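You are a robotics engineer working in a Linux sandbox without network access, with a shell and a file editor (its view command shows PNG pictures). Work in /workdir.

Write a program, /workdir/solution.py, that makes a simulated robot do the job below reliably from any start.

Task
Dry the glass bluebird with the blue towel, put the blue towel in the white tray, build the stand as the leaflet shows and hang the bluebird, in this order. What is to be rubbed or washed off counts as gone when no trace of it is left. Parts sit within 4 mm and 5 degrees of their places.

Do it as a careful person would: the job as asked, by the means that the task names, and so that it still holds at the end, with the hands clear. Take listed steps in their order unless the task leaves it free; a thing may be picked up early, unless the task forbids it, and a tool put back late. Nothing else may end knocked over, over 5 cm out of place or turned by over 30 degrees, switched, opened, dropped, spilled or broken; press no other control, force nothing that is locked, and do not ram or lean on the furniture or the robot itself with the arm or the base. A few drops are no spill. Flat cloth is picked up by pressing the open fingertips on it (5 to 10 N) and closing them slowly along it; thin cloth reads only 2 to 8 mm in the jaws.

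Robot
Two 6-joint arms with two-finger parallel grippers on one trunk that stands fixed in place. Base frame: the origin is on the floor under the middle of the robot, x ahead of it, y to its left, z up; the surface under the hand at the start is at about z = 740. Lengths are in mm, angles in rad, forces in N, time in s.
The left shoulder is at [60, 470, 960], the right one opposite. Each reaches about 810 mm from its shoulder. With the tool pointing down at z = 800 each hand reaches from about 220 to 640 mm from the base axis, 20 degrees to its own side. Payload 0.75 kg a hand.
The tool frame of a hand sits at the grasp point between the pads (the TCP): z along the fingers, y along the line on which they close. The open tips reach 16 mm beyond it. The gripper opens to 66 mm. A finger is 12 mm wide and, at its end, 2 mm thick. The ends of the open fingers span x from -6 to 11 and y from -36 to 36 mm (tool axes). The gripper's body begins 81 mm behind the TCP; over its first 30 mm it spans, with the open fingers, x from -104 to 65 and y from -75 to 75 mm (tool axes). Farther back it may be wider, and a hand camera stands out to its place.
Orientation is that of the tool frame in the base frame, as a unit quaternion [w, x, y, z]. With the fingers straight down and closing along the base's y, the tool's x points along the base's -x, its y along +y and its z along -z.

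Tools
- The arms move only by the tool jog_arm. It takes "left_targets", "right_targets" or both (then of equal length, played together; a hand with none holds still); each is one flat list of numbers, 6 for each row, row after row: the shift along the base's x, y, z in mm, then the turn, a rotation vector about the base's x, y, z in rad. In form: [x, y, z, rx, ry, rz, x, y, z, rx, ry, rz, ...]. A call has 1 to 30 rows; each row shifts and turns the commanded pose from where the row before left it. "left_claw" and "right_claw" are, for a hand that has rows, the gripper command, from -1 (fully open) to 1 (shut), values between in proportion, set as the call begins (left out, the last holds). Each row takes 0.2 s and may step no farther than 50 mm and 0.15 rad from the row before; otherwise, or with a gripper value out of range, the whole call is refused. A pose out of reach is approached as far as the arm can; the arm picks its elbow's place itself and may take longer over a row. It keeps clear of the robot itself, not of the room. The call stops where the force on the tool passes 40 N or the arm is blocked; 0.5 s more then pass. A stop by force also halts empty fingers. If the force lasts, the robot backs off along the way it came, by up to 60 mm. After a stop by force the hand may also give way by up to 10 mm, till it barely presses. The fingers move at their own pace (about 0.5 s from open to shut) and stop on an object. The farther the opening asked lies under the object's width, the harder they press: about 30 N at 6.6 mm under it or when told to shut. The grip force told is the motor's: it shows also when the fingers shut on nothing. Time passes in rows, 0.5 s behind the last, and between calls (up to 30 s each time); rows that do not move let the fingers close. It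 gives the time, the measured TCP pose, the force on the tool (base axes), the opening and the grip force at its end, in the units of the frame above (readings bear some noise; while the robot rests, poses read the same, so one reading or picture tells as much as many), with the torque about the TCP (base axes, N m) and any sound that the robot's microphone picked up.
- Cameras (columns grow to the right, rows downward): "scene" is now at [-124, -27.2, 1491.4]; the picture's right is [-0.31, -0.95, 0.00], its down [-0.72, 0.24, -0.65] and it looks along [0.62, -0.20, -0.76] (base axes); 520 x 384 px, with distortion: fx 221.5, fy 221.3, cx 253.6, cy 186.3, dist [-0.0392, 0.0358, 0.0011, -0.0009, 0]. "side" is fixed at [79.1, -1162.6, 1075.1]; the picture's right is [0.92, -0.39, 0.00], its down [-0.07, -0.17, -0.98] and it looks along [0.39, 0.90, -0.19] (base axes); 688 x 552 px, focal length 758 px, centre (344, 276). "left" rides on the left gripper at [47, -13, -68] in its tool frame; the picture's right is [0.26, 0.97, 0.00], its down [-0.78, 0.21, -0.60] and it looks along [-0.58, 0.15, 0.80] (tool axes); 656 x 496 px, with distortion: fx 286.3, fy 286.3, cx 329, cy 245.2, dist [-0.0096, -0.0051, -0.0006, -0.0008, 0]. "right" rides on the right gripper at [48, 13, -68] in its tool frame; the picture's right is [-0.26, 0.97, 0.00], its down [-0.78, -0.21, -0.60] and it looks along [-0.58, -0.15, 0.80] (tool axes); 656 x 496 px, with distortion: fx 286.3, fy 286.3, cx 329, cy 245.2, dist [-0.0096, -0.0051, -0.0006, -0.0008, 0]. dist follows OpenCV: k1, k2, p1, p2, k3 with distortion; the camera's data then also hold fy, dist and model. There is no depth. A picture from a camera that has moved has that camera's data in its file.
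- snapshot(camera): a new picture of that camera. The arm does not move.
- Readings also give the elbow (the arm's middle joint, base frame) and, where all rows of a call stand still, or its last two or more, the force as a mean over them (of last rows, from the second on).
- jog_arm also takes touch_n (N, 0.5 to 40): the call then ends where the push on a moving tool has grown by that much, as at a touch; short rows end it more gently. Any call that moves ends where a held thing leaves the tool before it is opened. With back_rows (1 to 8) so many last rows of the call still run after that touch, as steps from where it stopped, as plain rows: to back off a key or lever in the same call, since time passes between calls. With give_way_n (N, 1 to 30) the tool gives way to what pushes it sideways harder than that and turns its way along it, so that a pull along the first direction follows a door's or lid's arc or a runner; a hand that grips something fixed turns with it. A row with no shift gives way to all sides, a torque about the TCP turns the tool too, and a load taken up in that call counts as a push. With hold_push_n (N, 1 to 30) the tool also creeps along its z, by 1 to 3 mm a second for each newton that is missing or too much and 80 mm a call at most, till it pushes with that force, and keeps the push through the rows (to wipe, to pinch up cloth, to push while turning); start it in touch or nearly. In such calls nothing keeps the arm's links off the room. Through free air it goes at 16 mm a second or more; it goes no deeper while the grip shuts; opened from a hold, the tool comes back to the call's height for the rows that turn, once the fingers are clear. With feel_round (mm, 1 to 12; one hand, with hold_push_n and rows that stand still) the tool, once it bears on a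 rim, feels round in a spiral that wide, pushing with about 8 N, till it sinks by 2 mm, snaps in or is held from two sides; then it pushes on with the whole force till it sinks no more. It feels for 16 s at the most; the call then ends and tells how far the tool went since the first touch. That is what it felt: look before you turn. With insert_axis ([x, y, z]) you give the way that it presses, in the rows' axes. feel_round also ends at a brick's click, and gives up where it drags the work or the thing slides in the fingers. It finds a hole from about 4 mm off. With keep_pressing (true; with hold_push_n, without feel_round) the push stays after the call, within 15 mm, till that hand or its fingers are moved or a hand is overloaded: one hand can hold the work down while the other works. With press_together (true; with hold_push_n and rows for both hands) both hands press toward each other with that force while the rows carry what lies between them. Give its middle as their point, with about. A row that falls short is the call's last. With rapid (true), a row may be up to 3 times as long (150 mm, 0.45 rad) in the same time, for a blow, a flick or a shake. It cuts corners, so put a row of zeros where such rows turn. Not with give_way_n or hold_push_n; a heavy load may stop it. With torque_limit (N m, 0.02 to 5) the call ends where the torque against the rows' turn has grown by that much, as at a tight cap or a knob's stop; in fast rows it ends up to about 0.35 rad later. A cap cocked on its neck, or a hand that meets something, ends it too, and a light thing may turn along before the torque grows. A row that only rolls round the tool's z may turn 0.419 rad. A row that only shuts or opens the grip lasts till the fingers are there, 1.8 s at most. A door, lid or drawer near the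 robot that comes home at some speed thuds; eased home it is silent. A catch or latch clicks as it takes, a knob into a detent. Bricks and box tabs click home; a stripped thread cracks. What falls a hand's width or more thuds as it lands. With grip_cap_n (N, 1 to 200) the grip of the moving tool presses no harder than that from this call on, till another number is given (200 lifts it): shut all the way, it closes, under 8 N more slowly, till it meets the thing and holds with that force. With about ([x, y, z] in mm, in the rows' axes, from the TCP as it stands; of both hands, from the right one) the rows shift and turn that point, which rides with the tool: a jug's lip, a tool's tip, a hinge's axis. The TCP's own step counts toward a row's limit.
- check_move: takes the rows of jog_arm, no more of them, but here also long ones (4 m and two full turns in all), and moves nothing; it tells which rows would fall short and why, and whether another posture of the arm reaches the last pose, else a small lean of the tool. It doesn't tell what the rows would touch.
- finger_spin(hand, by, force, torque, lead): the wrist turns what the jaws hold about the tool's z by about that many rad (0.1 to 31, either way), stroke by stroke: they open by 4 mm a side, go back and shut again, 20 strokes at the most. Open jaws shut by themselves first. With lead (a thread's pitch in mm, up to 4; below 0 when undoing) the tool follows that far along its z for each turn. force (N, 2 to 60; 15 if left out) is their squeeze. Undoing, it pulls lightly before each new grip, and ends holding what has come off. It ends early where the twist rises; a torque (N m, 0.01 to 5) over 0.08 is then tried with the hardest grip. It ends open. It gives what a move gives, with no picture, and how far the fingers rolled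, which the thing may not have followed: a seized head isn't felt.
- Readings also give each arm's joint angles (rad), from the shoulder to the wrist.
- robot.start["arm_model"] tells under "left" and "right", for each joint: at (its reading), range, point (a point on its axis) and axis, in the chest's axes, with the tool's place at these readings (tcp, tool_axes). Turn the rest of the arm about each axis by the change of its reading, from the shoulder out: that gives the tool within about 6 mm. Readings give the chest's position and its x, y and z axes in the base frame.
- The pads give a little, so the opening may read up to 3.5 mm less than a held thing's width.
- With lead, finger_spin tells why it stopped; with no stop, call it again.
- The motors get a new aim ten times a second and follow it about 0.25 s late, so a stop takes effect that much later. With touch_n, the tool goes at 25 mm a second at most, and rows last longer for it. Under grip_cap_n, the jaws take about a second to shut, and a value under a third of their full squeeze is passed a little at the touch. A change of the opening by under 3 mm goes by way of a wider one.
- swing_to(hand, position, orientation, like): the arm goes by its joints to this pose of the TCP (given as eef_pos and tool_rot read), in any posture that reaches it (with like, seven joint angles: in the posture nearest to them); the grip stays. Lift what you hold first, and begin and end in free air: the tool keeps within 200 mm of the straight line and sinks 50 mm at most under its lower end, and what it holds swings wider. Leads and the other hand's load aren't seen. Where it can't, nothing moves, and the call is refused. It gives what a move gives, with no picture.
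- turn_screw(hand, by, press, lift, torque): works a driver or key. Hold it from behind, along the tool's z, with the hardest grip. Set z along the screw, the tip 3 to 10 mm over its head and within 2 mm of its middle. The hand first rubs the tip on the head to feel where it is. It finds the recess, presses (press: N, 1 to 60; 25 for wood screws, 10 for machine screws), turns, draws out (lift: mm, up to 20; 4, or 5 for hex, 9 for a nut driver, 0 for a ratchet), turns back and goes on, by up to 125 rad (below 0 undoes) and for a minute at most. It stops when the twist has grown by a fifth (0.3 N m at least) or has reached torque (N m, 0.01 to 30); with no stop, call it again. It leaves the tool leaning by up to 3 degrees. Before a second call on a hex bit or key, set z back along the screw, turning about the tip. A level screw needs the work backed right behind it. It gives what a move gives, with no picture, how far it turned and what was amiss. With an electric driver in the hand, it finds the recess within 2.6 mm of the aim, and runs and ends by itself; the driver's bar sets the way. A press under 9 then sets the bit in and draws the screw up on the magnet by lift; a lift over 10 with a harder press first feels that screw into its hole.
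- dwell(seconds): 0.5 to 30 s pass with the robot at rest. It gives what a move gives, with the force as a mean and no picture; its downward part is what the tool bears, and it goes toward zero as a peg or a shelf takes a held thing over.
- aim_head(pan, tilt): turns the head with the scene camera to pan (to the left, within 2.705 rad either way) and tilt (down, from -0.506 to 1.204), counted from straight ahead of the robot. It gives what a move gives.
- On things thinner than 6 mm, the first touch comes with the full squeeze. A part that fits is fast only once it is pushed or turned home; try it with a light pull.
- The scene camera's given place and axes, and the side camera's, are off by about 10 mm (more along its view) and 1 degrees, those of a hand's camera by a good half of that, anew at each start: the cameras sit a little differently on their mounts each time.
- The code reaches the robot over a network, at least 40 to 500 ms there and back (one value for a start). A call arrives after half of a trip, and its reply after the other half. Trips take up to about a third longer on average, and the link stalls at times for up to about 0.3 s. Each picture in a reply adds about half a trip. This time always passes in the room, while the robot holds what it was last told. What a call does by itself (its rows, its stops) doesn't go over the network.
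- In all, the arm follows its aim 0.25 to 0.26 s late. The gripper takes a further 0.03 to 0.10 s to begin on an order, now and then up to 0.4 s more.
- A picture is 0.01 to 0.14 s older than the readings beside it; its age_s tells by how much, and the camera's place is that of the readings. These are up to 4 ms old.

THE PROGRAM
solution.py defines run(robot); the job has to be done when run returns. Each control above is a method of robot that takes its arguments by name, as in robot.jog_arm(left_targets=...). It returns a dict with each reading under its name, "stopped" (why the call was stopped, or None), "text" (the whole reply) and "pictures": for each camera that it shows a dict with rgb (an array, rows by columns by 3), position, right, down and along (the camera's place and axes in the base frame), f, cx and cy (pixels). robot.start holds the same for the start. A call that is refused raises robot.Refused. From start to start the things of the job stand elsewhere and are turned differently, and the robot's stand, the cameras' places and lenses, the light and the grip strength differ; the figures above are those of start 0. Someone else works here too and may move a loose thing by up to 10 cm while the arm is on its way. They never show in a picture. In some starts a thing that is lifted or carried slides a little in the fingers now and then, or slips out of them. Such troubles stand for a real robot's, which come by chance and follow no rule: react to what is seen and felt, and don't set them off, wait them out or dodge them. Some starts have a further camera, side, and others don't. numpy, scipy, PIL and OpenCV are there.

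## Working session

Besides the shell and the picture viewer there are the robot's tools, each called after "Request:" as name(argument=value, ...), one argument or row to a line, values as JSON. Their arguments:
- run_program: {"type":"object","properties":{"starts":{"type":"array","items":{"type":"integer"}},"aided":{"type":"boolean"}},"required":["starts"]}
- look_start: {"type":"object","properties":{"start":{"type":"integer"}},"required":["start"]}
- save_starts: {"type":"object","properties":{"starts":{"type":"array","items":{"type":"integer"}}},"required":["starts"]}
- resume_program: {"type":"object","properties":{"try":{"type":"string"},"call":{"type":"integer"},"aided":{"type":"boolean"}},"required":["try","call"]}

Start 0 reads:
clock: 0.0
left_eef_pos: [341.5, 85.5, 1007.9]
left_tool_rot: [-0.005, 0.002, 1.0, 0.007]
left_wrist_force: [1.2, -1.1, 0.0]
left_wrist_torque: [0.03, 0.03, 0.01]
left_finger_gap: 66.1
left_grasp_force: 0.1
left_joint angles: [0.939, 0.435, 0.0, 1.136, 0.002, 1.59, 0.934]
left_elbow: [167.2, 325.8, 1208.1]
right_eef_pos: [280.1, -755.7, 1054.7]
right_tool_rot: [-0.005, 0.001, 1.0, 0.004]
right_wrist_force: [-0.1, -0.4, -0.1]
right_wrist_torque: [0.01, 0.0, 0.03]
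right_finger_gap: 66.1
right_grasp_force: 0.1
right_joint angles: [-0.913, 0.012, 0.0, 1.574, -0.003, 1.569, -0.911]
right_elbow: [101.2, -519.3, 1258.8]
chest position: [-0.2, -0.0, 960.0]
chest axes: [[1.0, 0.0004, 0.0], [-0.0004, 1.0, 0.0], [0.0, 0.0, 1.0]]
head pan, tilt: [-0.316, 0.864]
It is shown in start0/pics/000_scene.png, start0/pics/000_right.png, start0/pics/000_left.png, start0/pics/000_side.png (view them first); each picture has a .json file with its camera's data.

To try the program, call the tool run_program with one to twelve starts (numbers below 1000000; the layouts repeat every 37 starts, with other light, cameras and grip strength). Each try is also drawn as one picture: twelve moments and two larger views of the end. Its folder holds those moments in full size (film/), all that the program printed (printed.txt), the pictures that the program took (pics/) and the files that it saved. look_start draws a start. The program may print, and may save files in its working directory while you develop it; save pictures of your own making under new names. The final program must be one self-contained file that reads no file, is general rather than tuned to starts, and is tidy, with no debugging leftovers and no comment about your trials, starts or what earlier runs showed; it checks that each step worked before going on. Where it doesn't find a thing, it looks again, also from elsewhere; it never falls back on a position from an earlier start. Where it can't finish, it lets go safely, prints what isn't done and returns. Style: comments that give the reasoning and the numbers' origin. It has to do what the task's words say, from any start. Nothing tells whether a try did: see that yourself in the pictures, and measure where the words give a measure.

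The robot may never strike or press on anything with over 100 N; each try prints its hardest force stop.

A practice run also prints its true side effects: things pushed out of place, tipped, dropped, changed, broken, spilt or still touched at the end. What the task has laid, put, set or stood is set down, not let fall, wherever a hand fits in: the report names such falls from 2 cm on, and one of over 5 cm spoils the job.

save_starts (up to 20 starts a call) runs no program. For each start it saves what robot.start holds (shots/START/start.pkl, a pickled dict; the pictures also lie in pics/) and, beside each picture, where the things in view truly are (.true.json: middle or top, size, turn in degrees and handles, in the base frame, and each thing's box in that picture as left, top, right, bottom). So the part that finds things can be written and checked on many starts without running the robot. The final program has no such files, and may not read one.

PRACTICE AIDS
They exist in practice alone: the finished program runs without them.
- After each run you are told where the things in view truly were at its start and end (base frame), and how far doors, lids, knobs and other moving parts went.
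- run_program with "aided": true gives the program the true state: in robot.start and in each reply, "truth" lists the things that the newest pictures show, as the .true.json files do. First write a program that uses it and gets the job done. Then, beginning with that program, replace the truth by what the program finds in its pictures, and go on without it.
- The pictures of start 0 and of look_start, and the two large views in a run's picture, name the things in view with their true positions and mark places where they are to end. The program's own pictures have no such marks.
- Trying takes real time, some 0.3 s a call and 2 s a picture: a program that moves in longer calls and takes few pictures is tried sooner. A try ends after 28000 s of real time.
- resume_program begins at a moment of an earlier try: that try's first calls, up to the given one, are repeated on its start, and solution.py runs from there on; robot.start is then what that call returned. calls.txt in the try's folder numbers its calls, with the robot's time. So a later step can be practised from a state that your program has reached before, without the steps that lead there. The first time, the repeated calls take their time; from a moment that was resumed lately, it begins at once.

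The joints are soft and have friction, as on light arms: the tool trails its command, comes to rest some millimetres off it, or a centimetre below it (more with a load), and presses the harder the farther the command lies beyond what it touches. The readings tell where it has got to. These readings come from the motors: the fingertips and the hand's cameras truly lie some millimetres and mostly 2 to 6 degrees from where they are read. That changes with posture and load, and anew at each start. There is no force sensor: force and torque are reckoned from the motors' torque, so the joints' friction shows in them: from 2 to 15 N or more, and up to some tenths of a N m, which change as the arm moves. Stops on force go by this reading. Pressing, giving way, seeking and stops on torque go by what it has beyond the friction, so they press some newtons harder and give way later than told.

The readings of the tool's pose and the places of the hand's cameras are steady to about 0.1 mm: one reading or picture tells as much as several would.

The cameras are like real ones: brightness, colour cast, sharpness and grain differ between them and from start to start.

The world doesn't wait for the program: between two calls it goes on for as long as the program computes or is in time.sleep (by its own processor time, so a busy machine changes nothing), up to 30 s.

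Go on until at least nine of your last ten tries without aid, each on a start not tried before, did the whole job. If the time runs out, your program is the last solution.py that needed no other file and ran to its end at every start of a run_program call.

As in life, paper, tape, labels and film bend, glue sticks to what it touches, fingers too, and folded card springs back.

```bash
cd /workdir; ls -laR . | head -50; cat start0/pics/*.json; nproc; free -g; python3 -c "import numpy, scipy, cv2, PIL, sys; print(numpy.__version__, scipy.__version__, cv2.__version__, PIL.__version__, sys.version)"
```

```text
.:
total 16
drwxr-xr-x  4 agent agent 4096 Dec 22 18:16 .
drwxr-xr-x 22 root  root  4096 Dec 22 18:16 ..
drwxr-xr-x  2 agent agent 4096 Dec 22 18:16 pics
drwxr-xr-x  3 agent agent 4096 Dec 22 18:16 start0

./pics:
total 8
drwxr-xr-x 2 agent agent 4096 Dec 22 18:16 .
drwxr-xr-x 4 agent agent 4096 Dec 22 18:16 ..

./start0:
total 12
drwxr-xr-x 3 agent agent 4096 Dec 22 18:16 .
drwxr-xr-x 4 agent agent 4096 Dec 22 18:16 ..
drwxr-xr-x 2 agent agent 4096 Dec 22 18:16 pics

./start0/pics:
total 1556
drwxr-xr-x 2 agent agent   4096 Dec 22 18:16 .
drwxr-xr-x 3 agent agent   4096 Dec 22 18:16 ..
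-rw-r--r-- 1 agent agent    276 Jan  1  1970 000_left.json
-rw-r--r-- 1 agent agent 394020 Jan  1  1970 000_left.png
-rw-r--r-- 1 agent agent    277 Jan  1  1970 000_right.json
-rw-r--r-- 1 agent agent 377854 Jan  1  1970 000_right.png
-rw-r--r-- 1 agent agent    274 Jan  1  1970 000_scene.json
-rw-r--r-- 1 agent agent 282162 Jan  1  1970 000_scene.png
-rw-r--r-- 1 agent agent    196 Jan  1  1970 000_side.json
-rw-r--r-- 1 agent agent 506307 Jan  1  1970 000_side.png
{"position": [294.0, 72.7, 1075.4], "right": [-0.2525, 0.9675, 0.0154], "down": [0.7826, 0.1949, 0.5913], "along": [0.5691, 0.1614, -0.8063], "f": 286.3, "cx": 329.0, "cy": 245.2, "fy": 286.3, "dist": [-0.0096, -0.0051, -0.0006, -0.0008, 0], "model": "radial", "age_s": 0.022}{"position": [233.7, -742.4, 1124.5], "right": [0.2578, 0.9661, 0.0057], "down": [0.7811, -0.212, 0.5873], "along": [0.5685, -0.147, -0.8094], "f": 286.3, "cx": 329.0, "cy": 245.2, "fy": 286.3, "dist": [-0.0096, -0.0051, -0.0006, -0.0008, 0], "model": "radial", "age_s": 0.041}{"position": [-124.0, -27.2, 1491.4], "right": [-0.3101, -0.9507, 0.0], "down": [-0.7225, 0.2357, -0.6499], "along": [0.6179, -0.2016, -0.76], "f": 221.5, "cx": 253.6, "cy": 186.3, "fy": 221.3, "dist": [-0.0392, 0.0358, 0.0011, -0.0009, 0], "model": "radial", "age_s": 0.03}{"position": [79.1, -1162.6, 1075.1], "right": [0.9196, -0.3929, 0.0], "down": [-0.0731, -0.1712, -0.9825], "along": [0.386, 0.9035, -0.1862], "f": 758.3, "cx": 344.0, "cy": 276.0, "age_s": 0.035}2
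               total        used        free      shared  buff/cache   available
Mem:               3           0           3           0           0           3
Swap:              0           0           0
2.3.5 1.16.1 4.12.0 12.3.0 3.13.15 (main, Aug  5 2026, 12:25:43) [GCC 15.3.0]
```

View /workdir/start0/pics/000_scene.png

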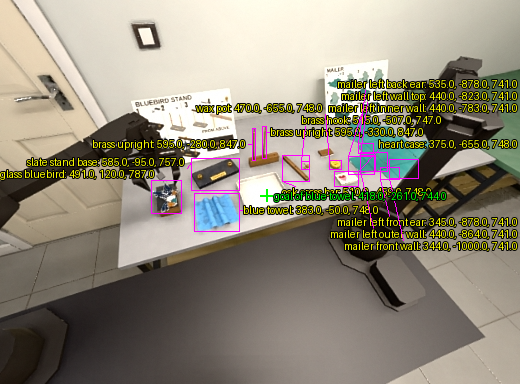

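View /workdir/start0/pics/000_right.png

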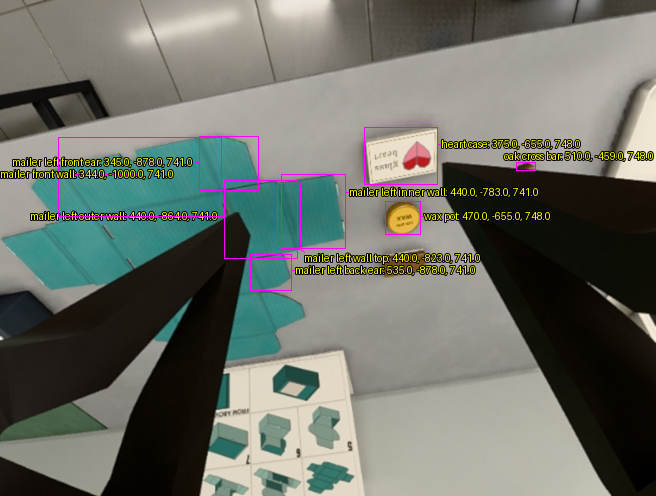

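View /workdir/start0/pics/000_left.png

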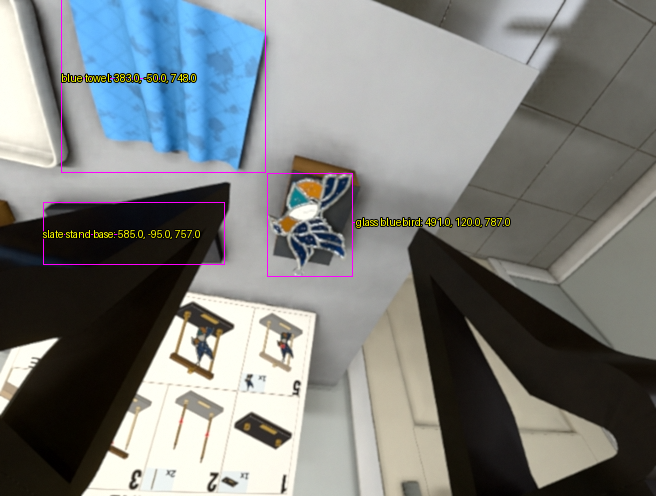

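View /workdir/start0/pics/000_side.png

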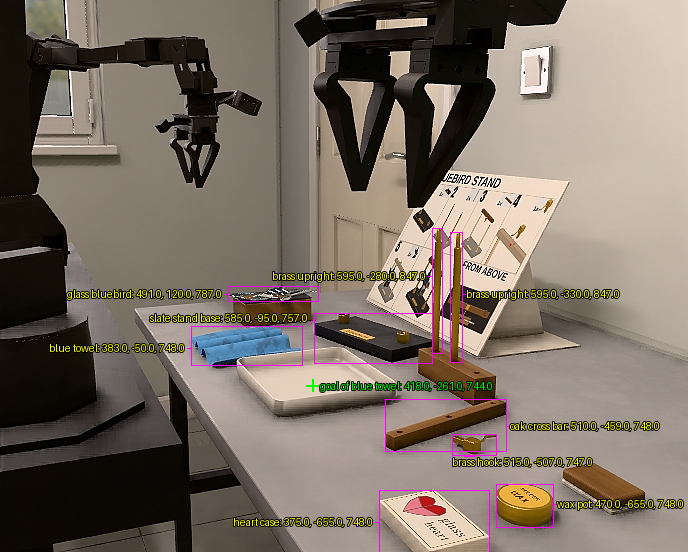

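Request:
save_starts(
  starts=[0,1,2,3,4,5,6,7,8,9,10,11,12,13,14,15,16,17,18,19],
)

```text
shots/0: start.pkl, pics/000_scene.true.json, pics/000_right.true.json, pics/000_left.true.json, pics/000_side.true.json
shots/1: start.pkl, pics/000_scene.true.json, pics/000_right.true.json, pics/000_left.true.json, pics/000_side.true.json
shots/2: start.pkl, pics/000_scene.true.json, pics/000_right.true.json, pics/000_left.true.json, pics/000_side.true.json
shots/3: start.pkl, pics/000_scene.true.json, pics/000_right.true.json, pics/000_left.true.json, pics/000_side.true.json
shots/4: start.pkl, pics/000_scene.true.json, pics/000_right.true.json, pics/000_left.true.json, pics/000_side.true.json
shots/5: start.pkl, pics/000_scene.true.json, pics/000_right.true.json, pics/000_left.true.json, pics/000_side.true.json
shots/6: start.pkl, pics/000_scene.true.json, pics/000_right.true.json, pics/000_left.true.json, pics/000_side.true.json
shots/7: start.pkl, pics/000_scene.true.json, pics/000_right.true.json, pics/000_left.true.json, pics/000_side.true.json
shots/8: start.pkl, pics/000_scene.true.json, pics/000_right.true.json, pics/000_left.true.json, pics/000_side.true.json
shots/9: start.pkl, pics/000_scene.true.json, pics/000_right.true.json, pics/000_left.true.json, pics/000_side.true.json
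shots/10: start.pkl, pics/000_scene.true.json, pics/000_right.true.json, pics/000_left.true.json, pics/000_side.true.json
shots/11: start.pkl, pics/000_scene.true.json, pics/000_right.true.json, pics/000_left.true.json, pics/000_side.true.json
shots/12: start.pkl, pics/000_scene.true.json, pics/000_right.true.json, pics/000_left.true.json, pics/000_side.true.json
shots/13: start.pkl, pics/000_scene.true.json, pics/000_right.true.json, pics/000_left.true.json, pics/000_side.true.json
shots/14: start.pkl, pics/000_scene.true.json, pics/000_right.true.json, pics/000_left.true.json, pics/000_side.true.json
shots/15: start.pkl, pics/000_scene.true.json, pics/000_right.true.json, pics/000_left.true.json, pics/000_side.true.json
shots/16: start.pkl, pics/000_scene.true.json, pics/000_right.true.json, pics/000_left.true.json, pics/000_side.true.json
shots/17: start.pkl, pics/000_scene.true.json, pics/000_right.true.json, pics/000_left.true.json, pics/000_side.true.json
shots/18: start.pkl, pics/000_scene.true.json, pics/000_right.true.json, pics/000_left.true.json, pics/000_side.true.json
shots/19: start.pkl, pics/000_scene.true.json, pics/000_right.true.json, pics/000_left.true.json, pics/000_side.true.json
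```

Request:
look_start(
  start=1,
)

```text
clock: 0.0
left_eef_pos: [365.9, 200.2, 1004.2]
left_tool_rot: [-0.006, 0.001, 1.0, 0.004]
left_wrist_force: [0.1, 0.2, -0.6]
left_wrist_torque: [-0.03, -0.03, 0.0]
left_finger_gap: 65.9
left_grasp_force: 0.1
left_joint angles: [0.723, 0.185, 0.0, 1.52, 0.002, 1.454, 0.719]
left_elbow: [143.8, 395.5, 1244.3]
right_eef_pos: [342.6, -694.4, 971.4]
right_tool_rot: [-0.012, 0.001, 1.0, 0.008]
right_wrist_force: [-0.3, -0.1, 0.2]
right_wrist_torque: [0.0, -0.02, -0.02]
right_finger_gap: 65.9
right_grasp_force: 0.0
right_joint angles: [-0.67, 0.065, 0.0, 1.791, -0.003, 1.316, -0.668]
right_elbow: [124.0, -521.0, 1256.1]
chest position: [0.1, -0.0, 960.0]
chest axes: [[1.0, 0.0, 0.0], [0.0, 1.0, 0.0], [0.0, 0.0, 1.0]]
head pan, tilt: [-0.061, 0.714]
pictures: runs/002_start1/pics/000_scene.png, runs/002_start1/pics/000_right.png, runs/002_start1/pics/000_left.png, runs/002_start1/pics/000_side.png
```

```bash
cd /workdir; ls shots/0 shots/0/pics; cat shots/0/pics/000_scene.true.json; echo; python3 -c "
import pickle
d=pickle.load(open('shots/0/start.pkl','rb'))
for k,v in d.items():
    if k=='pictures':
        for c,p in v.items(): print(c,{a:(b.shape if hasattr(b,'shape') and b.size>10 else b) for a,b in p.items()})
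    else: print(k,v)
"
```

```text
shots/0:
pics
start.pkl

shots/0/pics:
000_left.json
000_left.png
000_left.true.json
000_right.json
000_right.png
000_right.true.json
000_scene.json
000_scene.png
000_scene.true.json
000_side.json
000_side.png
000_side.true.json
{"time_s": 0.0, "things": [{"name": "blue towel", "centre": [383.0, -50.0, 748.0], "corners": [[316.0, 31.0, 746.0], [316.0, -132.0, 750.0], [455.0, -120.0, 748.0], [455.0, 21.0, 755.0]], "top_z": 761.0, "own_corners": [[316.0, 31.0, 746.0], [316.0, -132.0, 750.0], [455.0, -120.0, 748.0], [455.0, 21.0, 755.0]], "lies_open": 0.83, "box": [194, 193, 239, 231]}, {"name": "glass bluebird", "centre": [491.0, 120.0, 787.0], "size": [110.0, 164.0, 5.0], "yaw": -90.0, "tilt": 0, "foot_top_z": [785.0, 790.0], "box": [151, 180, 181, 213]}, {"name": "dish", "top": [418.0, -261.0, 744.0], "size": [184.0, 159.0], "yaw": -90.0}, {"name": "slate stand base", "centre": [585.0, -95.0, 757.0], "size": [200.0, 90.0, 34.0], "yaw": -76.0, "tilt": 0, "foot_top_z": [740.0, 774.0], "box": [191, 158, 239, 190]}, {"name": "brass upright", "centre": [595.0, -280.0, 847.0], "size": [10.0, 10.0, 206.0], "yaw": -90.0, "tilt": 0, "foot_top_z": [744.0, 950.0], "box": [252, 128, 255, 160]}, {"name": "brass upright", "centre": [595.0, -330.0, 847.0], "size": [10.0, 10.0, 206.0], "yaw": -90.0, "tilt": 0, "foot_top_z": [744.0, 950.0], "box": [262, 126, 266, 158]}, {"name": "oak cross bar", "centre": [510.0, -459.0, 748.0], "size": [180.0, 16.0, 16.0], "yaw": 14.0, "tilt": 0, "foot_top_z": [740.0, 756.0], "box": [282, 155, 309, 181]}, {"name": "brass hook", "centre": [515.0, -507.0, 747.0], "size": [14.0, 50.0, 34.0], "yaw": 75.0, "tilt": 90, "foot_top_z": [740.0, 754.0], "box": [301, 161, 309, 169]}, {"name": "heart case", "centre": [375.0, -655.0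, 748.0], "size": [90.0, 56.0, 16.0], "yaw": -90.0, "tilt": 0, "foot_top_z": [740.0, 756.0], "box": [334, 171, 358, 186]}, {"name": "mailer left front ear", "centre": [345.0, -878.0, 741.0], "handles": [[349.0, -858.0, 741.0]], "moves": "turns", "axis": [1.0, 0.0, 0.0], "pivot": [343.0, -905.0, 741.0], "now": -0.0, "shut_open": [90.0, 0.0], "box": [380, 167, 399, 179]}, {"name": "mailer left inner wall", "centre": [440.0, -783.0, 741.0], "handles": [[440.0, -753.0, 741.0]], "moves": "turns", "axis": [1.0, 0.0, 0.0], "pivot": [440.0, -820.0, 741.0], "now": 0.0, "shut_open": [90.0, 0.0], "box": [348, 156, 374, 174]}, {"name": "mailer left wall top", "centre": [440.0, -823.0, 741.0], "moves": "turns", "axis": [1.0, 0.0, 0.0], "pivot": [440.0, -827.0, 741.0], "now": 0.0, "shut_open": [90.0, 0.0], "box": [360, 155, 375, 171]}, {"name": "mailer left outer wall", "centre": [440.0, -864.0, 741.0], "moves": "turns", "axis": [1.0, 0.0, 0.0], "pivot": [440.0, -902.0, 741.0], "now": -0.0, "shut_open": [90.0, 0.0], "box": [360, 152, 387, 171]}, {"name": "wax pot", "centre": [470.0, -655.0, 748.0], "size": [50.0, 50.0, 17.0], "yaw": -90.0, "tilt": 0, "foot_top_z": [740.0, 757.0], "box": [329, 160, 341, 169]}, {"name": "mailer front wall", "centre": [344.0, -1000.0, 741.0], "moves": "turns", "axis": [0.0, 1.0, 0.0], "pivot": [381.0, -1000.0, 741.0], "now": -0.0, "shut_open": [90.0, 0.0], "box": [389, 159, 418, 178]}, {"name": "mailer left back ear", "centre": [535.0, -878.0, 741.0], "handles": [[531.0, -858.0, 741.0]], "moves": "turns", "axis": [1.0, 0.0, 0.0], "pivot": [537.0, -905.0, 741.0], "now": 0.0, "shut_open": [90.0, 0.0], "box": [358, 143, 373, 153]}]}
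stopped None
text clock: 0.0
left_eef_pos: [341.5, 85.5, 1007.9]
left_tool_rot: [-0.005, 0.002, 1.0, 0.007]
left_wrist_force: [1.2, -1.1, 0.0]
left_wrist_torque: [0.03, 0.03, 0.01]
left_finger_gap: 66.1
left_grasp_force: 0.1
left_joint angles: [0.939, 0.435, 0.0, 1.136, 0.002, 1.59, 0.934]
left_elbow: [167.2, 325.8, 1208.1]
right_eef_pos: [280.1, -755.7, 1054.7]
right_tool_rot: [-0.005, 0.001, 1.0, 0.004]
right_wrist_force: [-0.1, -0.4, -0.1]
right_wrist_torque: [0.01, 0.0, 0.03]
right_finger_gap: 66.1
right_grasp_force: 0.1
right_joint angles: [-0.913, 0.012, 0.0, 1.574, -0.003, 1.569, -0.911]
right_elbow: [101.2, -519.3, 1258.8]
chest position: [-0.2, -0.0, 960.0]
chest axes: [[1.0, 0.0004, 0.0], [-0.0004, 1.0, 0.0], [0.0, 0.0, 1.0]]
head pan, tilt: [-0.316, 0.864]
clock 0.0
left_eef_pos [341.5, 85.5, 1007.9]
left_tool_rot [-0.005, 0.002, 1.0, 0.007]
left_wrist_force [1.2, -1.1, 0.0]
left_wrist_torque [0.03, 0.03, 0.01]
left_finger_gap 66.1
left_grasp_force 0.1
left_joint angles [0.939, 0.435, 0.0, 1.136, 0.002, 1.59, 0.934]
left_elbow [167.2, 325.8, 1208.1]
right_eef_pos [280.1, -755.7, 1054.7]
right_tool_rot [-0.005, 0.001, 1.0, 0.004]
right_wrist_force [-0.1, -0.4, -0.1]
right_wrist_torque [0.01, 0.0, 0.03]
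right_finger_gap 66.1
right_grasp_force 0.1
right_joint angles [-0.913, 0.012, 0.0, 1.574, -0.003, 1.569, -0.911]
right_elbow [101.2, -519.3, 1258.8]
chest position [-0.2, -0.0, 960.0]
chest axes [[1.0, 0.0004, 0.0], [-0.0004, 1.0, 0.0], [0.0, 0.0, 1.0]]
head pan, tilt [-0.316, 0.864]
scene {'position': array([-124. ,  -27.2, 1491.4]), 'right': array([-0.3101, -0.9507,  0.    ]), 'down': array([-0.7225,  0.2357, -0.6499]), 'along': array([ 0.6179, -0.2016, -0.76  ]), 'f': 221.5, 'cx': 253.6, 'cy': 186.3, 'fy': 221.3, 'dist': array([-0.0392,  0.0358,  0.0011, -0.0009,  0.    ]), 'model': 'radial', 'age_s': 0.03, 'rgb': (384, 520, 3)}
right {'position': array([ 233.7, -742.4, 1124.5]), 'right': array([0.2578, 0.9661, 0.0057]), 'down': array([ 0.7811, -0.212 ,  0.5873]), 'along': array([ 0.5685, -0.147 , -0.8094]), 'f': 286.3, 'cx': 329.0, 'cy': 245.2, 'fy': 286.3, 'dist': array([-0.0096, -0.0051, -0.0006, -0.0008,  0.    ]), 'model': 'radial', 'age_s': 0.041, 'rgb': (496, 656, 3)}
left {'position': array([ 294. ,   72.7, 1075.4]), 'right': array([-0.2525,  0.9675,  0.0154]), 'down': array([0.7826, 0.1949, 0.5913]), 'along': array([ 0.5691,  0.1614, -0.8063]), 'f': 286.3, 'cx': 329.0, 'cy': 245.2, 'fy': 286.3, 'dist': array([-0.0096, -0.0051, -0.0006, -0.0008,  0.    ]), 'model': 'radial', 'age_s': 0.022, 'rgb': (496, 656, 3)}
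side {'position': array([   79.1, -1162.6,  1075.1]), 'right': array([ 0.9196, -0.3929,  0.    ]), 'down': array([-0.0731, -0.1712, -0.9825]), 'along': array([ 0.386 ,  0.9035, -0.1862]), 'f': 758.3, 'cx': 344.0, 'cy': 276.0, 'age_s': 0.035, 'rgb': (552, 688, 3)}
arm_model {'left': {'at': [0.93829, 0.43389, 0.0, 1.13586, 0.00192, 1.58965, 0.93358], 'range': [[-3.05433, 3.05433], [-1.81514, 1.22173], [0.0, 0.0], [0.03491, 3.10669], [-3.05433, 3.05433], [-1.8326, 2.19911], [-3.05433, 3.05433]], 'point': [[60.0, 470.0, -48.0], [60.0, 470.0, 0.0], [60.0, 470.0, 0.0], [166.5, 324.7, 247.2], [284.8, 163.4, 247.4], [343.9, 82.7, 247.5], [342.6, 84.1, 142.7]], 'axis': [[0.0, 0.0, -1.0], [0.8065, 0.5912, 0.0], [0.0, 0.0, 0.0], [0.8065, 0.5912, 0.0], [-0.5912, 0.8065, -0.0011], [0.8065, 0.5912, -0.0018], [0.012, -0.0132, 0.9998]], 'slides': [False, False, False, False, False, False, False], 'tcp': [341.6, 85.4, 47.8], 'tool_axes': [[-0.9999, 0.0038, 0.0112], [0.0039, 0.9999, 0.0132], [-0.0112, 0.0132, -0.9999]]}, 'right': {'at': [-0.91351, 0.01187, 0.0, 1.57464, -0.00349, 1.5687, -0.91159], 'range': [[-3.05433, 3.05433], [-1.81514, 1.22173], [0.0, 0.0], [0.03491, 3.10669], [-3.05433, 3.05433], [-1.8326, 2.19911], [-3.05433, 3.05433]], 'point': [[60.0, -470.0, -48.1], [60.0, -470.0, 0.0], [60.0, -470.0, 0.0], [98.6, -520.0, 299.3], [220.7, -678.3, 296.1], [281.8, -757.4, 294.6], [280.7, -756.5, 189.8]], 'axis': [[0.0, 0.0, 1.0], [0.7917, 0.611, 0.0], [0.0, 0.0, 0.0], [0.7917, 0.611, 0.0], [0.6109, -0.7916, -0.0157], [0.7916, 0.611, -0.0035], [-0.0111, 0.0087, -0.9999]], 'slides': [False, False, False, False, False, False, False], 'tcp': [279.7, -755.7, 94.8], 'tool_axes': [[-0.9999, 0.0027, 0.0103], [0.0028, 1.0, 0.0086], [-0.0103, 0.0087, -0.9999]]}}
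```

View /workdir/runs/002_start1/pics/000_scene.png

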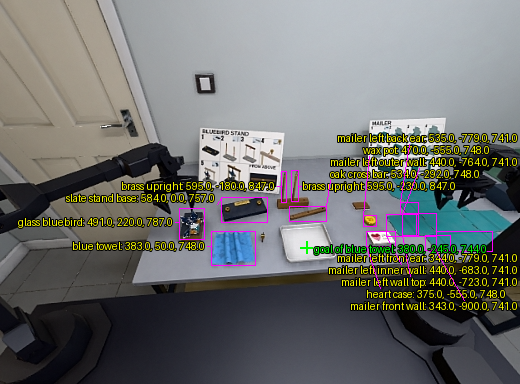

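View /workdir/runs/002_start1/pics/000_side.png

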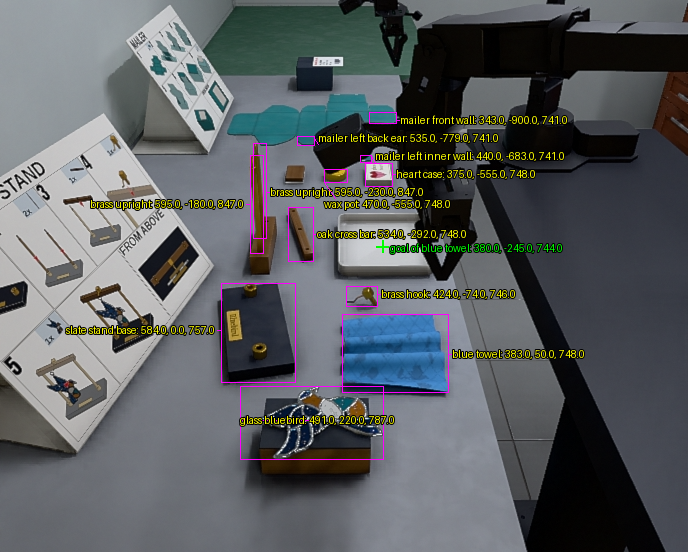

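Request:
save_starts(
  starts=[20,21,22,23,24,25,26,27,28,29,30,31,32,33,34,35,36,37,38,39],
)

```text
shots/20: start.pkl, pics/000_scene.true.json, pics/000_right.true.json, pics/000_left.true.json, pics/000_side.true.json
shots/21: start.pkl, pics/000_scene.true.json, pics/000_right.true.json, pics/000_left.true.json, pics/000_side.true.json
shots/22: start.pkl, pics/000_scene.true.json, pics/000_right.true.json, pics/000_left.true.json, pics/000_side.true.json
shots/23: start.pkl, pics/000_scene.true.json, pics/000_right.true.json, pics/000_left.true.json, pics/000_side.true.json
shots/24: start.pkl, pics/000_scene.true.json, pics/000_right.true.json, pics/000_left.true.json, pics/000_side.true.json
shots/25: start.pkl, pics/000_scene.true.json, pics/000_right.true.json, pics/000_left.true.json, pics/000_side.true.json
shots/26: start.pkl, pics/000_scene.true.json, pics/000_right.true.json, pics/000_left.true.json, pics/000_side.true.json
shots/27: start.pkl, pics/000_scene.true.json, pics/000_right.true.json, pics/000_left.true.json, pics/000_side.true.json
shots/28: start.pkl, pics/000_scene.true.json, pics/000_right.true.json, pics/000_left.true.json, pics/000_side.true.json
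shots/29: start.pkl, pics/000_scene.true.json, pics/000_right.true.json, pics/000_left.true.json, pics/000_side.true.json
shots/30: start.pkl, pics/000_scene.true.json, pics/000_right.true.json, pics/000_left.true.json, pics/000_side.true.json
shots/31: start.pkl, pics/000_scene.true.json, pics/000_right.true.json, pics/000_left.true.json, pics/000_side.true.json
shots/32: start.pkl, pics/000_scene.true.json, pics/000_right.true.json, pics/000_left.true.json, pics/000_side.true.json
shots/33: start.pkl, pics/000_scene.true.json, pics/000_right.true.json, pics/000_left.true.json, pics/000_side.true.json
shots/34: start.pkl, pics/000_scene.true.json, pics/000_right.true.json, pics/000_left.true.json, pics/000_side.true.json
shots/35: start.pkl, pics/000_scene.true.json, pics/000_right.true.json, pics/000_left.true.json, pics/000_side.true.json
shots/36: start.pkl, pics/000_scene.true.json, pics/000_right.true.json, pics/000_left.true.json, pics/000_side.true.json
shots/37: start.pkl, pics/000_scene.true.json, pics/000_right.true.json, pics/000_left.true.json, pics/000_side.true.json
shots/38: start.pkl, pics/000_scene.true.json, pics/000_right.true.json, pics/000_left.true.json, pics/000_side.true.json
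shots/39: start.pkl, pics/000_scene.true.json, pics/000_right.true.json, pics/000_left.true.json, pics/000_side.true.json
```

```bash
cd /workdir; mkdir -p dev; cat > dev/tab.py <<'E'
import json,glob,pickle,os
for s in range(40):
    if not os.path.exists(f'shots/{s}'): continue
    T={}
    for f in glob.glob(f'shots/{s}/pics/*.true.json'):
        for t in json.load(open(f))['things']:
            c=t.get('centre',t.get('top'))
            T[(t['name'],tuple(c))]=t
    d=pickle.load(open(f'shots/{s}/start.pkl','rb'))
    out=[]
    for n in ['glass bluebird','blue towel','dish','slate stand base','brass upright','oak cross bar','brass hook']:
        for (nn,c),t in T.items():
            if nn==n: out.append(f"{n.split()[-1][:4]}({c[0]:.0f},{c[1]:.0f},{c[2]:.0f};{t.get('yaw','')}{'/'+str(t['tilt']) if t.get('tilt') else ''})")
    print(s,'S' if 'side' in d else '-',' '.join(out))
E
python3 dev/tab.py
```

```text
0 - blue(491,120,787;-90.0) towe(383,-50,748;) dish(418,-261,744;-90.0) base(585,-95,757;-76.0) upri(595,-280,847;-90.0) upri(595,-330,847;-90.0) bar(510,-459,748;14.0) hook(515,-507,747;75.0/90)
1 - blue(491,220,787;-90.0) towe(383,50,748;) dish(380,-245,744;-89.0) base(584,0,757;102.0) upri(595,-180,847;-90.0) upri(595,-230,847;-90.0) bar(534,-292,748;103.0) hook(424,-74,746;78.0/32)
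2 - blue(441,170,787;-90.0) towe(333,0,748;) dish(377,-290,744;-96.0) base(544,-86,757;87.0) upri(545,-230,847;-90.0) upri(545,-280,847;-90.0) bar(714,-411,748;-115.0)
3 - blue(441,220,787;-90.0) towe(333,50,748;) dish(357,-256,744;-97.0) base(547,4,757;92.0) upri(545,-180,847;-90.0) upri(545,-230,847;-90.0) bar(438,10,748;100.0) hook(492,-168,746;-94.0/32)
4 - blue(441,220,787;-90.0) towe(333,50,748;) dish(338,-231,744;-92.0) base(479,20,757;-89.0) upri(545,-180,847;-90.0) upri(545,-230,847;-90.0) bar(544,-368,748;-125.0) hook(470,-138,746;-156.0/32)
5 - blue(491,220,787;-90.0) towe(383,50,748;) dish(380,-206,744;-93.0) base(528,19,757;-84.0) upri(595,-180,847;-90.0) upri(595,-230,847;-90.0) bar(531,-217,748;-115.0) hook(590,-390,746;43.0/32)
6 - blue(491,220,787;-90.0) towe(383,50,748;) dish(378,-231,744;-85.0) base(562,15,757;51.0) upri(595,-180,847;-90.0) upri(595,-230,847;-90.0) bar(701,-303,748;39.0) hook(519,-162,746;-89.0/32)
7 - blue(491,170,787;-90.0) towe(383,0,748;) dish(387,-297,744;-77.0) base(536,-29,757;-78.0) upri(595,-230,847;-90.0) upri(595,-280,847;-90.0) bar(533,-296,748;-79.0)
8 - blue(441,170,787;-90.0) towe(333,0,748;) dish(377,-306,744;116.0) base(498,-12,757;115.0) upri(545,-230,847;-90.0) upri(545,-280,847;-90.0) bar(663,-372,748;84.0) hook(579,-229,746;-154.0/32)
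9 - blue(441,270,787;-90.0) towe(333,100,748;) dish(345,-121,744;-87.0) base(528,39,757;-104.0) upri(545,-130,847;-90.0) upri(545,-180,847;-90.0) bar(651,-335,748;175.0) hook(566,-301,746;-26.0/32)
10 - blue(491,270,787;-90.0) towe(383,100,748;) dish(384,-171,744;-92.0) base(533,82,757;81.0) upri(595,-130,847;-90.0) upri(595,-180,847;-90.0) bar(524,-288,748;107.0) hook(536,-240,754;-107.0/11)
11 - blue(441,270,787;-90.0) towe(333,100,748;) dish(363,-166,744;87.0) base(479,89,757;-99.0) upri(545,-130,847;-90.0) upri(545,-180,847;-90.0) bar(498,-154,748;90.0) hook(481,-316,746;-14.0/32)
12 - blue(441,170,787;-90.0) towe(333,0,748;) dish(349,-280,744;-96.0) base(471,-8,757;-90.0) upri(545,-230,847;-90.0) upri(545,-280,847;-90.0) bar(571,-416,748;27.0) hook(483,-273,746;-45.0/32)
13 - blue(491,220,787;-90.0) towe(383,50,748;) dish(378,-190,744;-95.0) base(554,22,757;-104.0) upri(595,-180,847;-90.0) upri(595,-230,847;-90.0) bar(532,-224,748;-102.0) hook(521,-371,746;27.0/32)
14 - blue(441,120,787;-90.0) towe(333,-50,748;) dish(345,-330,744;-93.0) base(528,-53,757;-68.0) upri(545,-280,847;-90.0) upri(545,-330,847;-90.0) bar(496,-368,748;-90.0) hook(550,-242,746;-98.0/32)
15 - blue(491,120,787;-90.0) towe(383,-50,748;) dish(413,-354,744;-92.0) base(536,-74,757;74.0) upri(595,-280,847;-90.0) upri(595,-330,847;-90.0) bar(545,-384,748;92.0) hook(649,-407,746;59.0/32)
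16 - blue(491,220,787;-90.0) towe(383,50,748;) dish(382,-206,744;-84.0) base(548,9,757;90.0) upri(595,-180,847;-90.0) upri(595,-230,847;-90.0) bar(372,-63,748;5.0) hook(552,-186,746;91.0/32)
17 - blue(441,120,787;-90.0) towe(333,-50,748;) dish(340,-359,744;-85.0) base(496,-60,757;105.0) upri(545,-280,847;-90.0) upri(545,-330,847;-90.0) bar(491,-383,748;-85.0) hook(538,-506,746;-23.0/32)
18 - blue(491,220,787;-90.0) towe(383,50,748;) dish(378,-208,744;-83.0) base(558,58,757;-109.0) upri(595,-180,847;-90.0) upri(595,-230,847;-90.0) bar(525,-214,748;-75.0) hook(510,-250,747;15.0/90)
19 - blue(441,270,787;-90.0) towe(333,100,748;) dish(355,-204,744;-87.0) base(505,70,757;-70.0) upri(545,-130,847;-90.0) upri(545,-180,847;-90.0) bar(651,-300,748;-163.0) hook(664,-303,763;91.0/90)
20 - blue(441,170,787;-90.0) towe(333,0,748;) dish(344,-299,744;-86.0) base(538,-10,757;83.0) upri(545,-230,847;-90.0) upri(545,-280,847;-90.0) bar(490,-371,748;-91.0) hook(478,-306,755;61.0/7)
21 - blue(441,170,787;-90.0) towe(333,0,748;) dish(369,-248,744;177.0) base(537,-38,757;-93.0) upri(545,-230,847;-90.0) upri(545,-280,847;-90.0) bar(624,-388,748;176.0) hook(389,-105,746;136.0/32)
22 - blue(441,170,787;-90.0) towe(333,0,748;) dish(345,-260,744;-86.0) base(519,-6,757;84.0) upri(545,-230,847;-90.0) upri(545,-280,847;-90.0) bar(496,-255,748;-80.0) hook(571,-184,746;-55.0/32)
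23 - blue(491,320,787;-90.0) towe(383,150,748;) dish(385,-97,744;-93.0) base(597,96,757;-98.0) upri(595,-80,847;-90.0) upri(595,-130,847;-90.0) bar(610,-271,748;167.0) hook(421,34,746;-88.0/32)
24 - blue(441,170,787;-90.0) towe(333,0,748;) dish(383,-294,744;-107.0) base(511,-16,757;-131.0) upri(545,-230,847;-90.0) upri(545,-280,847;-90.0) bar(619,-397,748;93.0) hook(642,-355,754;-72.0/10)
25 - blue(491,170,787;-90.0) towe(383,0,748;) dish(383,-312,744;-99.0) base(554,-45,757;80.0) upri(595,-230,847;-90.0) upri(595,-280,847;-90.0) bar(544,-288,748;90.0) hook(396,-107,746;165.0/32)
26 - blue(491,220,787;-90.0) towe(383,50,748;) dish(383,-220,744;-82.0) base(532,8,757;89.0) upri(595,-180,847;-90.0) upri(595,-230,847;-90.0) bar(434,-399,748;-12.0) hook(420,-389,755;-19.0/7)
27 - blue(491,220,787;-90.0) towe(383,50,748;) dish(380,-246,744;-86.0) base(571,39,757;-68.0) upri(595,-180,847;-90.0) upri(595,-230,847;-90.0) bar(731,-371,748;-95.0) hook(503,-320,746;-36.0/32)
28 - blue(491,220,787;-90.0) towe(383,50,748;) dish(375,-163,744;-92.0) base(551,5,757;-97.0) upri(595,-180,847;-90.0) upri(595,-230,847;-90.0) bar(540,-272,748;-85.0) hook(594,-318,746;-126.0/32)
29 - blue(441,170,787;-90.0) towe(333,0,748;) dish(364,-218,744;10.0) base(510,14,757;-85.0) upri(545,-230,847;-90.0) upri(545,-280,847;-90.0) bar(537,-438,748;-46.0) hook(618,-366,746;-107.0/32)
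30 - blue(441,170,787;-90.0) towe(333,0,748;) dish(394,-360,744;79.0) base(484,-87,757;77.0) upri(545,-230,847;-90.0) upri(545,-280,847;-90.0) bar(668,-319,748;-41.0) hook(644,-327,746;-156.0/32)
31 - blue(491,220,787;-90.0) towe(383,50,748;) dish(398,-193,744;-86.0) base(541,73,757;75.0) upri(595,-180,847;-90.0) upri(595,-230,847;-90.0) bar(531,-266,748;-77.0) hook(541,-215,754;-41.0/9)
32 - blue(491,220,787;-90.0) towe(383,50,748;) dish(373,-201,744;-91.0) base(553,20,757;66.0) upri(595,-180,847;-90.0) upri(595,-230,847;-90.0) bar(656,-411,748;1.0) hook(530,-155,746;160.0/32)
33 - blue(441,170,787;-90.0) towe(333,0,748;) dish(342,-247,744;-85.0) base(494,-6,757;-89.0) upri(545,-230,847;-90.0) upri(545,-280,847;-90.0) bar(487,-268,748;-88.0) hook(485,-264,761;-6.0/107)
34 - blue(491,120,787;-90.0) towe(383,-50,748;) dish(387,-343,744;-86.0) base(562,-83,757;74.0) upri(595,-280,847;-90.0) upri(595,-330,847;-90.0) bar(728,-427,748;8.0) hook(526,-294,746;162.0/32)
35 - blue(491,120,787;-90.0) towe(383,-50,748;) dish(389,-316,744;-96.0) base(517,-73,757;95.0) upri(595,-280,847;-90.0) upri(595,-330,847;-90.0) bar(527,-297,748;-84.0) hook(667,-342,746;-106.0/32)
36 - blue(491,70,787;-90.0) towe(383,-100,748;) dish(393,-360,744;-82.0) base(583,-119,757;94.0) upri(595,-330,847;-90.0) upri(595,-380,847;-90.0) bar(657,-503,748;-72.0) hook(550,-320,746;136.0/32)
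37 - blue(491,120,787;-90.0) towe(383,-50,748;) dish(418,-261,744;-90.0) base(585,-95,757;-76.0) upri(595,-280,847;-90.0) upri(595,-330,847;-90.0) bar(510,-459,748;14.0) hook(515,-507,747;75.0/90)
38 - blue(491,220,787;-90.0) towe(383,50,748;) dish(380,-245,744;-89.0) base(584,0,757;102.0) upri(595,-180,847;-90.0) upri(595,-230,847;-90.0) bar(534,-292,748;103.0) hook(424,-74,746;78.0/32)
39 - blue(441,170,787;-90.0) towe(333,0,748;) dish(377,-290,744;-96.0) base(544,-86,757;87.0) upri(545,-230,847;-90.0) upri(545,-280,847;-90.0) bar(714,-411,748;-115.0) hook(768,-353,757;163.0/180)
```

```bash
cd /workdir; python3 -c "
import pickle,cv2,numpy as np
for s in range(40):
    d=pickle.load(open(f'shots/{s}/start.pkl','rb'))
    p=d['pictures']
    print(s,list(p), p['scene']['position'], p['scene']['f'], p['scene']['rgb'].shape, p['left']['f'], p['left']['rgb'].shape, p['side']['position'] if 'side' in p else None, d['left_eef_pos'], d['right_eef_pos'], d['chest position'])
ims=[cv2.resize(cv2.imread(f'shots/{s}/pics/000_side.png'),(688,552)) for s in [0,1,2,3]]
cv2.imwrite('dev/m.png',np.vstack([np.hstack(ims[:2]),np.hstack(ims[2:])]))
"
```

```text
0 ['scene', 'right', 'left', 'side'] [-124.   -27.2 1491.4] 221.5 (384, 520, 3) 286.3 (496, 656, 3) [   79.1 -1162.6  1075.1] [341.5, 85.5, 1007.9] [280.1, -755.7, 1054.7] [-0.2, -0.0, 960.0]
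1 ['scene', 'right', 'left', 'side'] [-111.3   -5.8 1505.1] 221.5 (384, 520, 3) 286.3 (496, 656, 3) [ 459.   725.3 1324.9] [365.9, 200.2, 1004.2] [342.6, -694.4, 971.4] [0.1, -0.0, 960.0]
2 ['scene', 'right', 'left', 'side'] [-112.3    6.4 1503.4] 216.2 (384, 520, 3) 286.3 (496, 656, 3) [-228.   398.  1183.8] [265.2, 114.8, 1067.6] [303.7, -737.3, 998.7] [0.2, -0.1, 959.9]
3 ['scene', 'right', 'left', 'side'] [-134.9   15.3 1476. ] 213.3 (384, 520, 3) 286.3 (496, 656, 3) [-302.9  408.9 1263.5] [315.3, 159.3, 1084.3] [339.6, -700.6, 1031.8] [0.1, -0.1, 960.0]
4 ['scene', 'right', 'left', 'side'] [-123.2  -13.  1488.2] 260.5 (384, 520, 3) 286.3 (496, 656, 3) [ 147.6 -920.  1175.7] [314.7, 160.4, 1096.6] [343.7, -77.8, 1038.0] [0.0, 0.1, 960.1]
5 ['scene', 'right', 'left', 'side'] [-128.4    2.4 1480.9] 222.2 (384, 520, 3) 286.3 (496, 656, 3) [ 315.4  712.3 1272.5] [330.7, 124.3, 1032.3] [333.7, -708.6, 1064.3] [-0.0, -0.2, 959.9]
6 ['scene', 'right', 'left', 'side'] [-112.    10.4 1504.6] 240.5 (384, 520, 3) 286.3 (496, 656, 3) [  -93.1 -1036.   1202.1] [324.4, 140.0, 1028.6] [419.1, -763.3, 991.7] [0.0, -0.2, 959.9]
7 ['scene', 'right', 'left', 'side'] [-122.4   -2.8 1487.9] 215.0 (384, 520, 3) 286.3 (496, 656, 3) [-312.5  287.2 1287. ] [384.0, 162.4, 974.3] [308.2, -732.8, 985.9] [0.1, 0.1, 960.0]
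8 ['scene', 'right', 'left', 'side'] [-121.3  -11.2 1490.1] 212.4 (384, 520, 3) 286.3 (496, 656, 3) [ 186.1  972.5 1414.2] [328.0, 131.1, 1000.1] [315.7, -727.4, 1039.4] [-0.0, 0.0, 960.0]
9 ['scene', 'right', 'left', 'side'] [-1.2810e+02 -1.0000e+00  1.4812e+03] 265.7 (384, 520, 3) 286.3 (496, 656, 3) [ 345.6  754.1 1280.8] [315.1, 160.4, 1032.6] [358.9, -675.5, 1031.7] [-0.2, -0.2, 959.9]
10 ['scene', 'right', 'left', 'side'] [-110.5   -2.1 1506.5] 201.5 (384, 520, 3) 286.3 (496, 656, 3) [  -16.2 -1064.8  1072.3] [300.2, 187.8, 1086.9] [359.1, -673.9, 992.2] [0.0, 0.0, 960.1]
11 ['scene', 'right', 'left', 'side'] [-121.1    5.3 1489.7] 263.5 (384, 520, 3) 286.3 (496, 656, 3) [-702.7  551.4 1340.6] [295.7, 194.2, 1096.7] [360.9, -670.6, 1000.7] [-0.0, -0.1, 959.9]
12 ['scene', 'right', 'left', 'side'] [-118.5  -20.6 1496.5] 265.4 (384, 520, 3) 286.3 (496, 656, 3) [-300.2  345.6 1306.2] [274.6, 90.7, 1057.8] [315.6, -725.9, 999.4] [0.1, -0.0, 959.9]
13 ['scene', 'right', 'left', 'side'] [-112.1    6.1 1503.8] 260.0 (384, 520, 3) 286.3 (496, 656, 3) [-341.3  273.2 1285.8] [315.4, 160.1, 1033.4] [412.7, -773.2, 962.9] [0.3, 0.2, 959.8]
14 ['scene', 'right', 'left', 'side'] [-1.1530e+02 -1.0000e+00  1.4978e+03] 233.2 (384, 520, 3) 286.3 (496, 656, 3) [ 327.   689.8 1083.4] [342.8, 79.8, 973.8] [259.6, -127.3, 1087.8] [-0.0, -0.1, 960.1]
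15 ['scene', 'right', 'left', 'side'] [-114.5    2.8 1499.2] 221.3 (384, 520, 3) 286.3 (496, 656, 3) [-108.8 -985.  1253.7] [336.1, 108.8, 1042.7] [283.9, -756.1, 1051.9] [0.0, -0.1, 960.1]
16 ['scene', 'right', 'left', 'side'] [-114.7   17.2 1501.5] 268.9 (384, 520, 3) 286.3 (496, 656, 3) [ 143.7  765.7 1075.7] [369.8, 192.6, 1011.1] [420.2, -764.9, 960.8] [-0.1, -0.2, 960.0]
17 ['scene', 'right', 'left', 'side'] [-129.4   -2.7 1479.9] 227.2 (384, 520, 3) 286.3 (496, 656, 3) [  -92.3 -1061.1  1293.2] [343.0, 80.4, 973.8] [273.1, -761.7, 1092.7] [-0.0, -0.1, 959.7]
18 ['scene', 'right', 'left', 'side'] [-125.7  -14.6 1485.4] 214.6 (384, 520, 3) 286.3 (496, 656, 3) [ 107.9  683.9 1228.1] [320.4, 149.1, 1050.2] [332.8, -116.2, 1049.3] [-0.0, 0.1, 960.2]
19 ['scene', 'right', 'left', 'side'] [-125.   -12.4 1485.8] 260.1 (384, 520, 3) 286.3 (496, 656, 3) [   30.7 -1043.9  1164.9] [316.8, 157.7, 1081.9] [354.9, -677.9, 965.5] [-0.1, 0.0, 960.1]
20 ['scene', 'right', 'left', 'side'] [-129.8   -9.7 1480.1] 264.4 (384, 520, 3) 286.3 (496, 656, 3) [ 143.9  636.3 1244.5] [338.8, 98.9, 1031.6] [312.9, -730.1, 1052.4] [0.0, -0.0, 960.1]
21 ['scene', 'right', 'left', 'side'] [-123.2    2.9 1486.9] 217.5 (384, 520, 3) 286.3 (496, 656, 3) [   62.2 -1130.6  1095.2] [383.1, 164.6, 974.2] [323.5, -720.6, 1079.4] [-0.0, -0.0, 960.0]
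22 ['scene', 'right', 'left', 'side'] [-133.6    7.3 1476.1] 219.1 (384, 520, 3) 286.3 (496, 656, 3) [ 249.5  707.7 1088.5] [335.8, 106.3, 974.3] [322.0, -718.2, 967.1] [-0.0, -0.2, 960.0]
23 ['scene', 'right', 'left', 'side'] [-117.1   14.  1496.8] 223.1 (384, 520, 3) 286.3 (496, 656, 3) [ 169.4  815.2 1122.6] [405.3, 349.9, 1070.5] [381.9, -632.5, 964.4] [0.2, -0.1, 960.0]
24 ['scene', 'right', 'left', 'side'] [-126.    -5.  1483.6] 271.4 (384, 520, 3) 286.3 (496, 656, 3) [ 368.4  659.  1300.5] [342.1, 86.1, 1039.4] [310.0, -732.3, 1025.2] [0.1, 0.0, 960.0]
25 ['scene', 'right', 'left', 'side'] [-1.3040e+02 -1.0000e+00  1.4788e+03] 232.3 (384, 520, 3) 286.3 (496, 656, 3) [ 405.1  694.4 1192.8] [336.6, 105.4, 1026.5] [318.1, -724.2, 1019.9] [-0.2, -0.0, 960.1]
26 ['scene', 'right', 'left', 'side'] [-112.2   -7.  1503.6] 231.0 (384, 520, 3) 286.3 (496, 656, 3) [  53.8 1059.5 1130.5] [331.1, 122.9, 1015.0] [332.3, -711.0, 1064.4] [0.0, -0.0, 960.2]
27 ['scene', 'right', 'left', 'side'] [-125.    18.8 1487.3] 202.0 (384, 520, 3) 286.3 (496, 656, 3) [ 100.4  667.5 1193.6] [361.7, 209.7, 1058.7] [337.1, -704.5, 1046.6] [-0.0, -0.1, 960.1]
28 ['scene', 'right', 'left', 'side'] [-120.1   -5.9 1491. ] 225.0 (384, 520, 3) 286.3 (496, 656, 3) [   59.2 -1105.9  1084.4] [375.5, 182.4, 1010.5] [335.4, -705.4, 1024.3] [0.2, 0.1, 960.0]
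29 ['scene', 'right', 'left', 'side'] [-117.7   -8.9 1495. ] 253.0 (384, 520, 3) 286.3 (496, 656, 3) [  -16.1 -1036.8  1284. ] [323.5, 142.2, 1034.3] [317.1, -727.1, 1070.9] [0.1, -0.1, 959.9]
30 ['scene', 'right', 'left', 'side'] [-119.   -31.3 1500.7] 240.9 (384, 520, 3) 286.3 (496, 656, 3) [ 274.5  723.9 1085.4] [344.3, 74.8, 973.8] [298.4, -743.1, 1022.2] [-0.0, 0.1, 960.0]
31 ['scene', 'right', 'left', 'side'] [-113.1  -22.4 1506.6] 212.1 (384, 520, 3) 286.3 (496, 656, 3) [-140.6 -950.6 1270.6] [266.3, 113.5, 1083.8] [345.2, -690.6, 965.1] [-0.1, 0.1, 960.1]
32 ['scene', 'right', 'left', 'side'] [-118.6    6.8 1493.3] 222.0 (384, 520, 3) 286.3 (496, 656, 3) [ -85.7 -959.4 1209.2] [319.8, 149.5, 1009.6] [341.4, -696.1, 971.3] [-0.2, 0.1, 960.0]
33 ['scene', 'right', 'left', 'side'] [-119.2  -17.2 1494.4] 260.5 (384, 520, 3) 286.3 (496, 656, 3) [-225.5  459.6 1123.5] [264.1, 117.5, 1085.3] [379.4, -171.9, 974.3] [0.2, 0.0, 959.9]
34 ['scene', 'right', 'left', 'side'] [-127.3   -1.7 1482.1] 245.5 (384, 520, 3) 286.3 (496, 656, 3) [  -2.5 -911.  1078.2] [343.0, 78.3, 1016.9] [452.8, -341.9, 999.4] [-0.0, -0.1, 959.8]
35 ['scene', 'right', 'left', 'side'] [-114.2   -8.4 1500.3] 233.1 (384, 520, 3) 286.3 (496, 656, 3) [-506.   580.8 1258.2] [275.9, 87.1, 1058.2] [288.4, -751.5, 1023.8] [-0.0, -0.1, 960.1]
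36 ['scene', 'right', 'left', 'side'] [-114.9   -9.6 1499.4] 276.7 (384, 520, 3) 286.3 (496, 656, 3) [  109.4 -1007.9  1281.9] [350.2, 36.0, 972.9] [412.4, -331.9, 1025.1] [-0.1, 0.1, 959.8]
37 ['scene', 'right', 'left', 'side'] [-116.1  -19.8 1500.3] 211.6 (384, 520, 3) 286.3 (496, 656, 3) [ 234.2  623.3 1186.1] [273.6, 91.2, 1064.5] [281.2, -758.0, 1058.4] [-0.1, 0.0, 960.1]
38 ['scene', 'right', 'left', 'side'] [-119.5  -11.1 1492.6] 211.7 (384, 520, 3) 286.3 (496, 656, 3) [ 410.4 1118.7 1244.1] [307.5, 173.9, 1083.6] [424.5, -760.6, 994.1] [-0.1, 0.0, 959.9]
39 ['scene', 'right', 'left', 'side'] [-121.4   -9.2 1489.7] 268.8 (384, 520, 3) 286.3 (496, 656, 3) [-164.4  475.6 1123.7] [324.6, 138.7, 1033.4] [303.6, -737.4, 996.1] [0.1, -0.1, 960.1]
```

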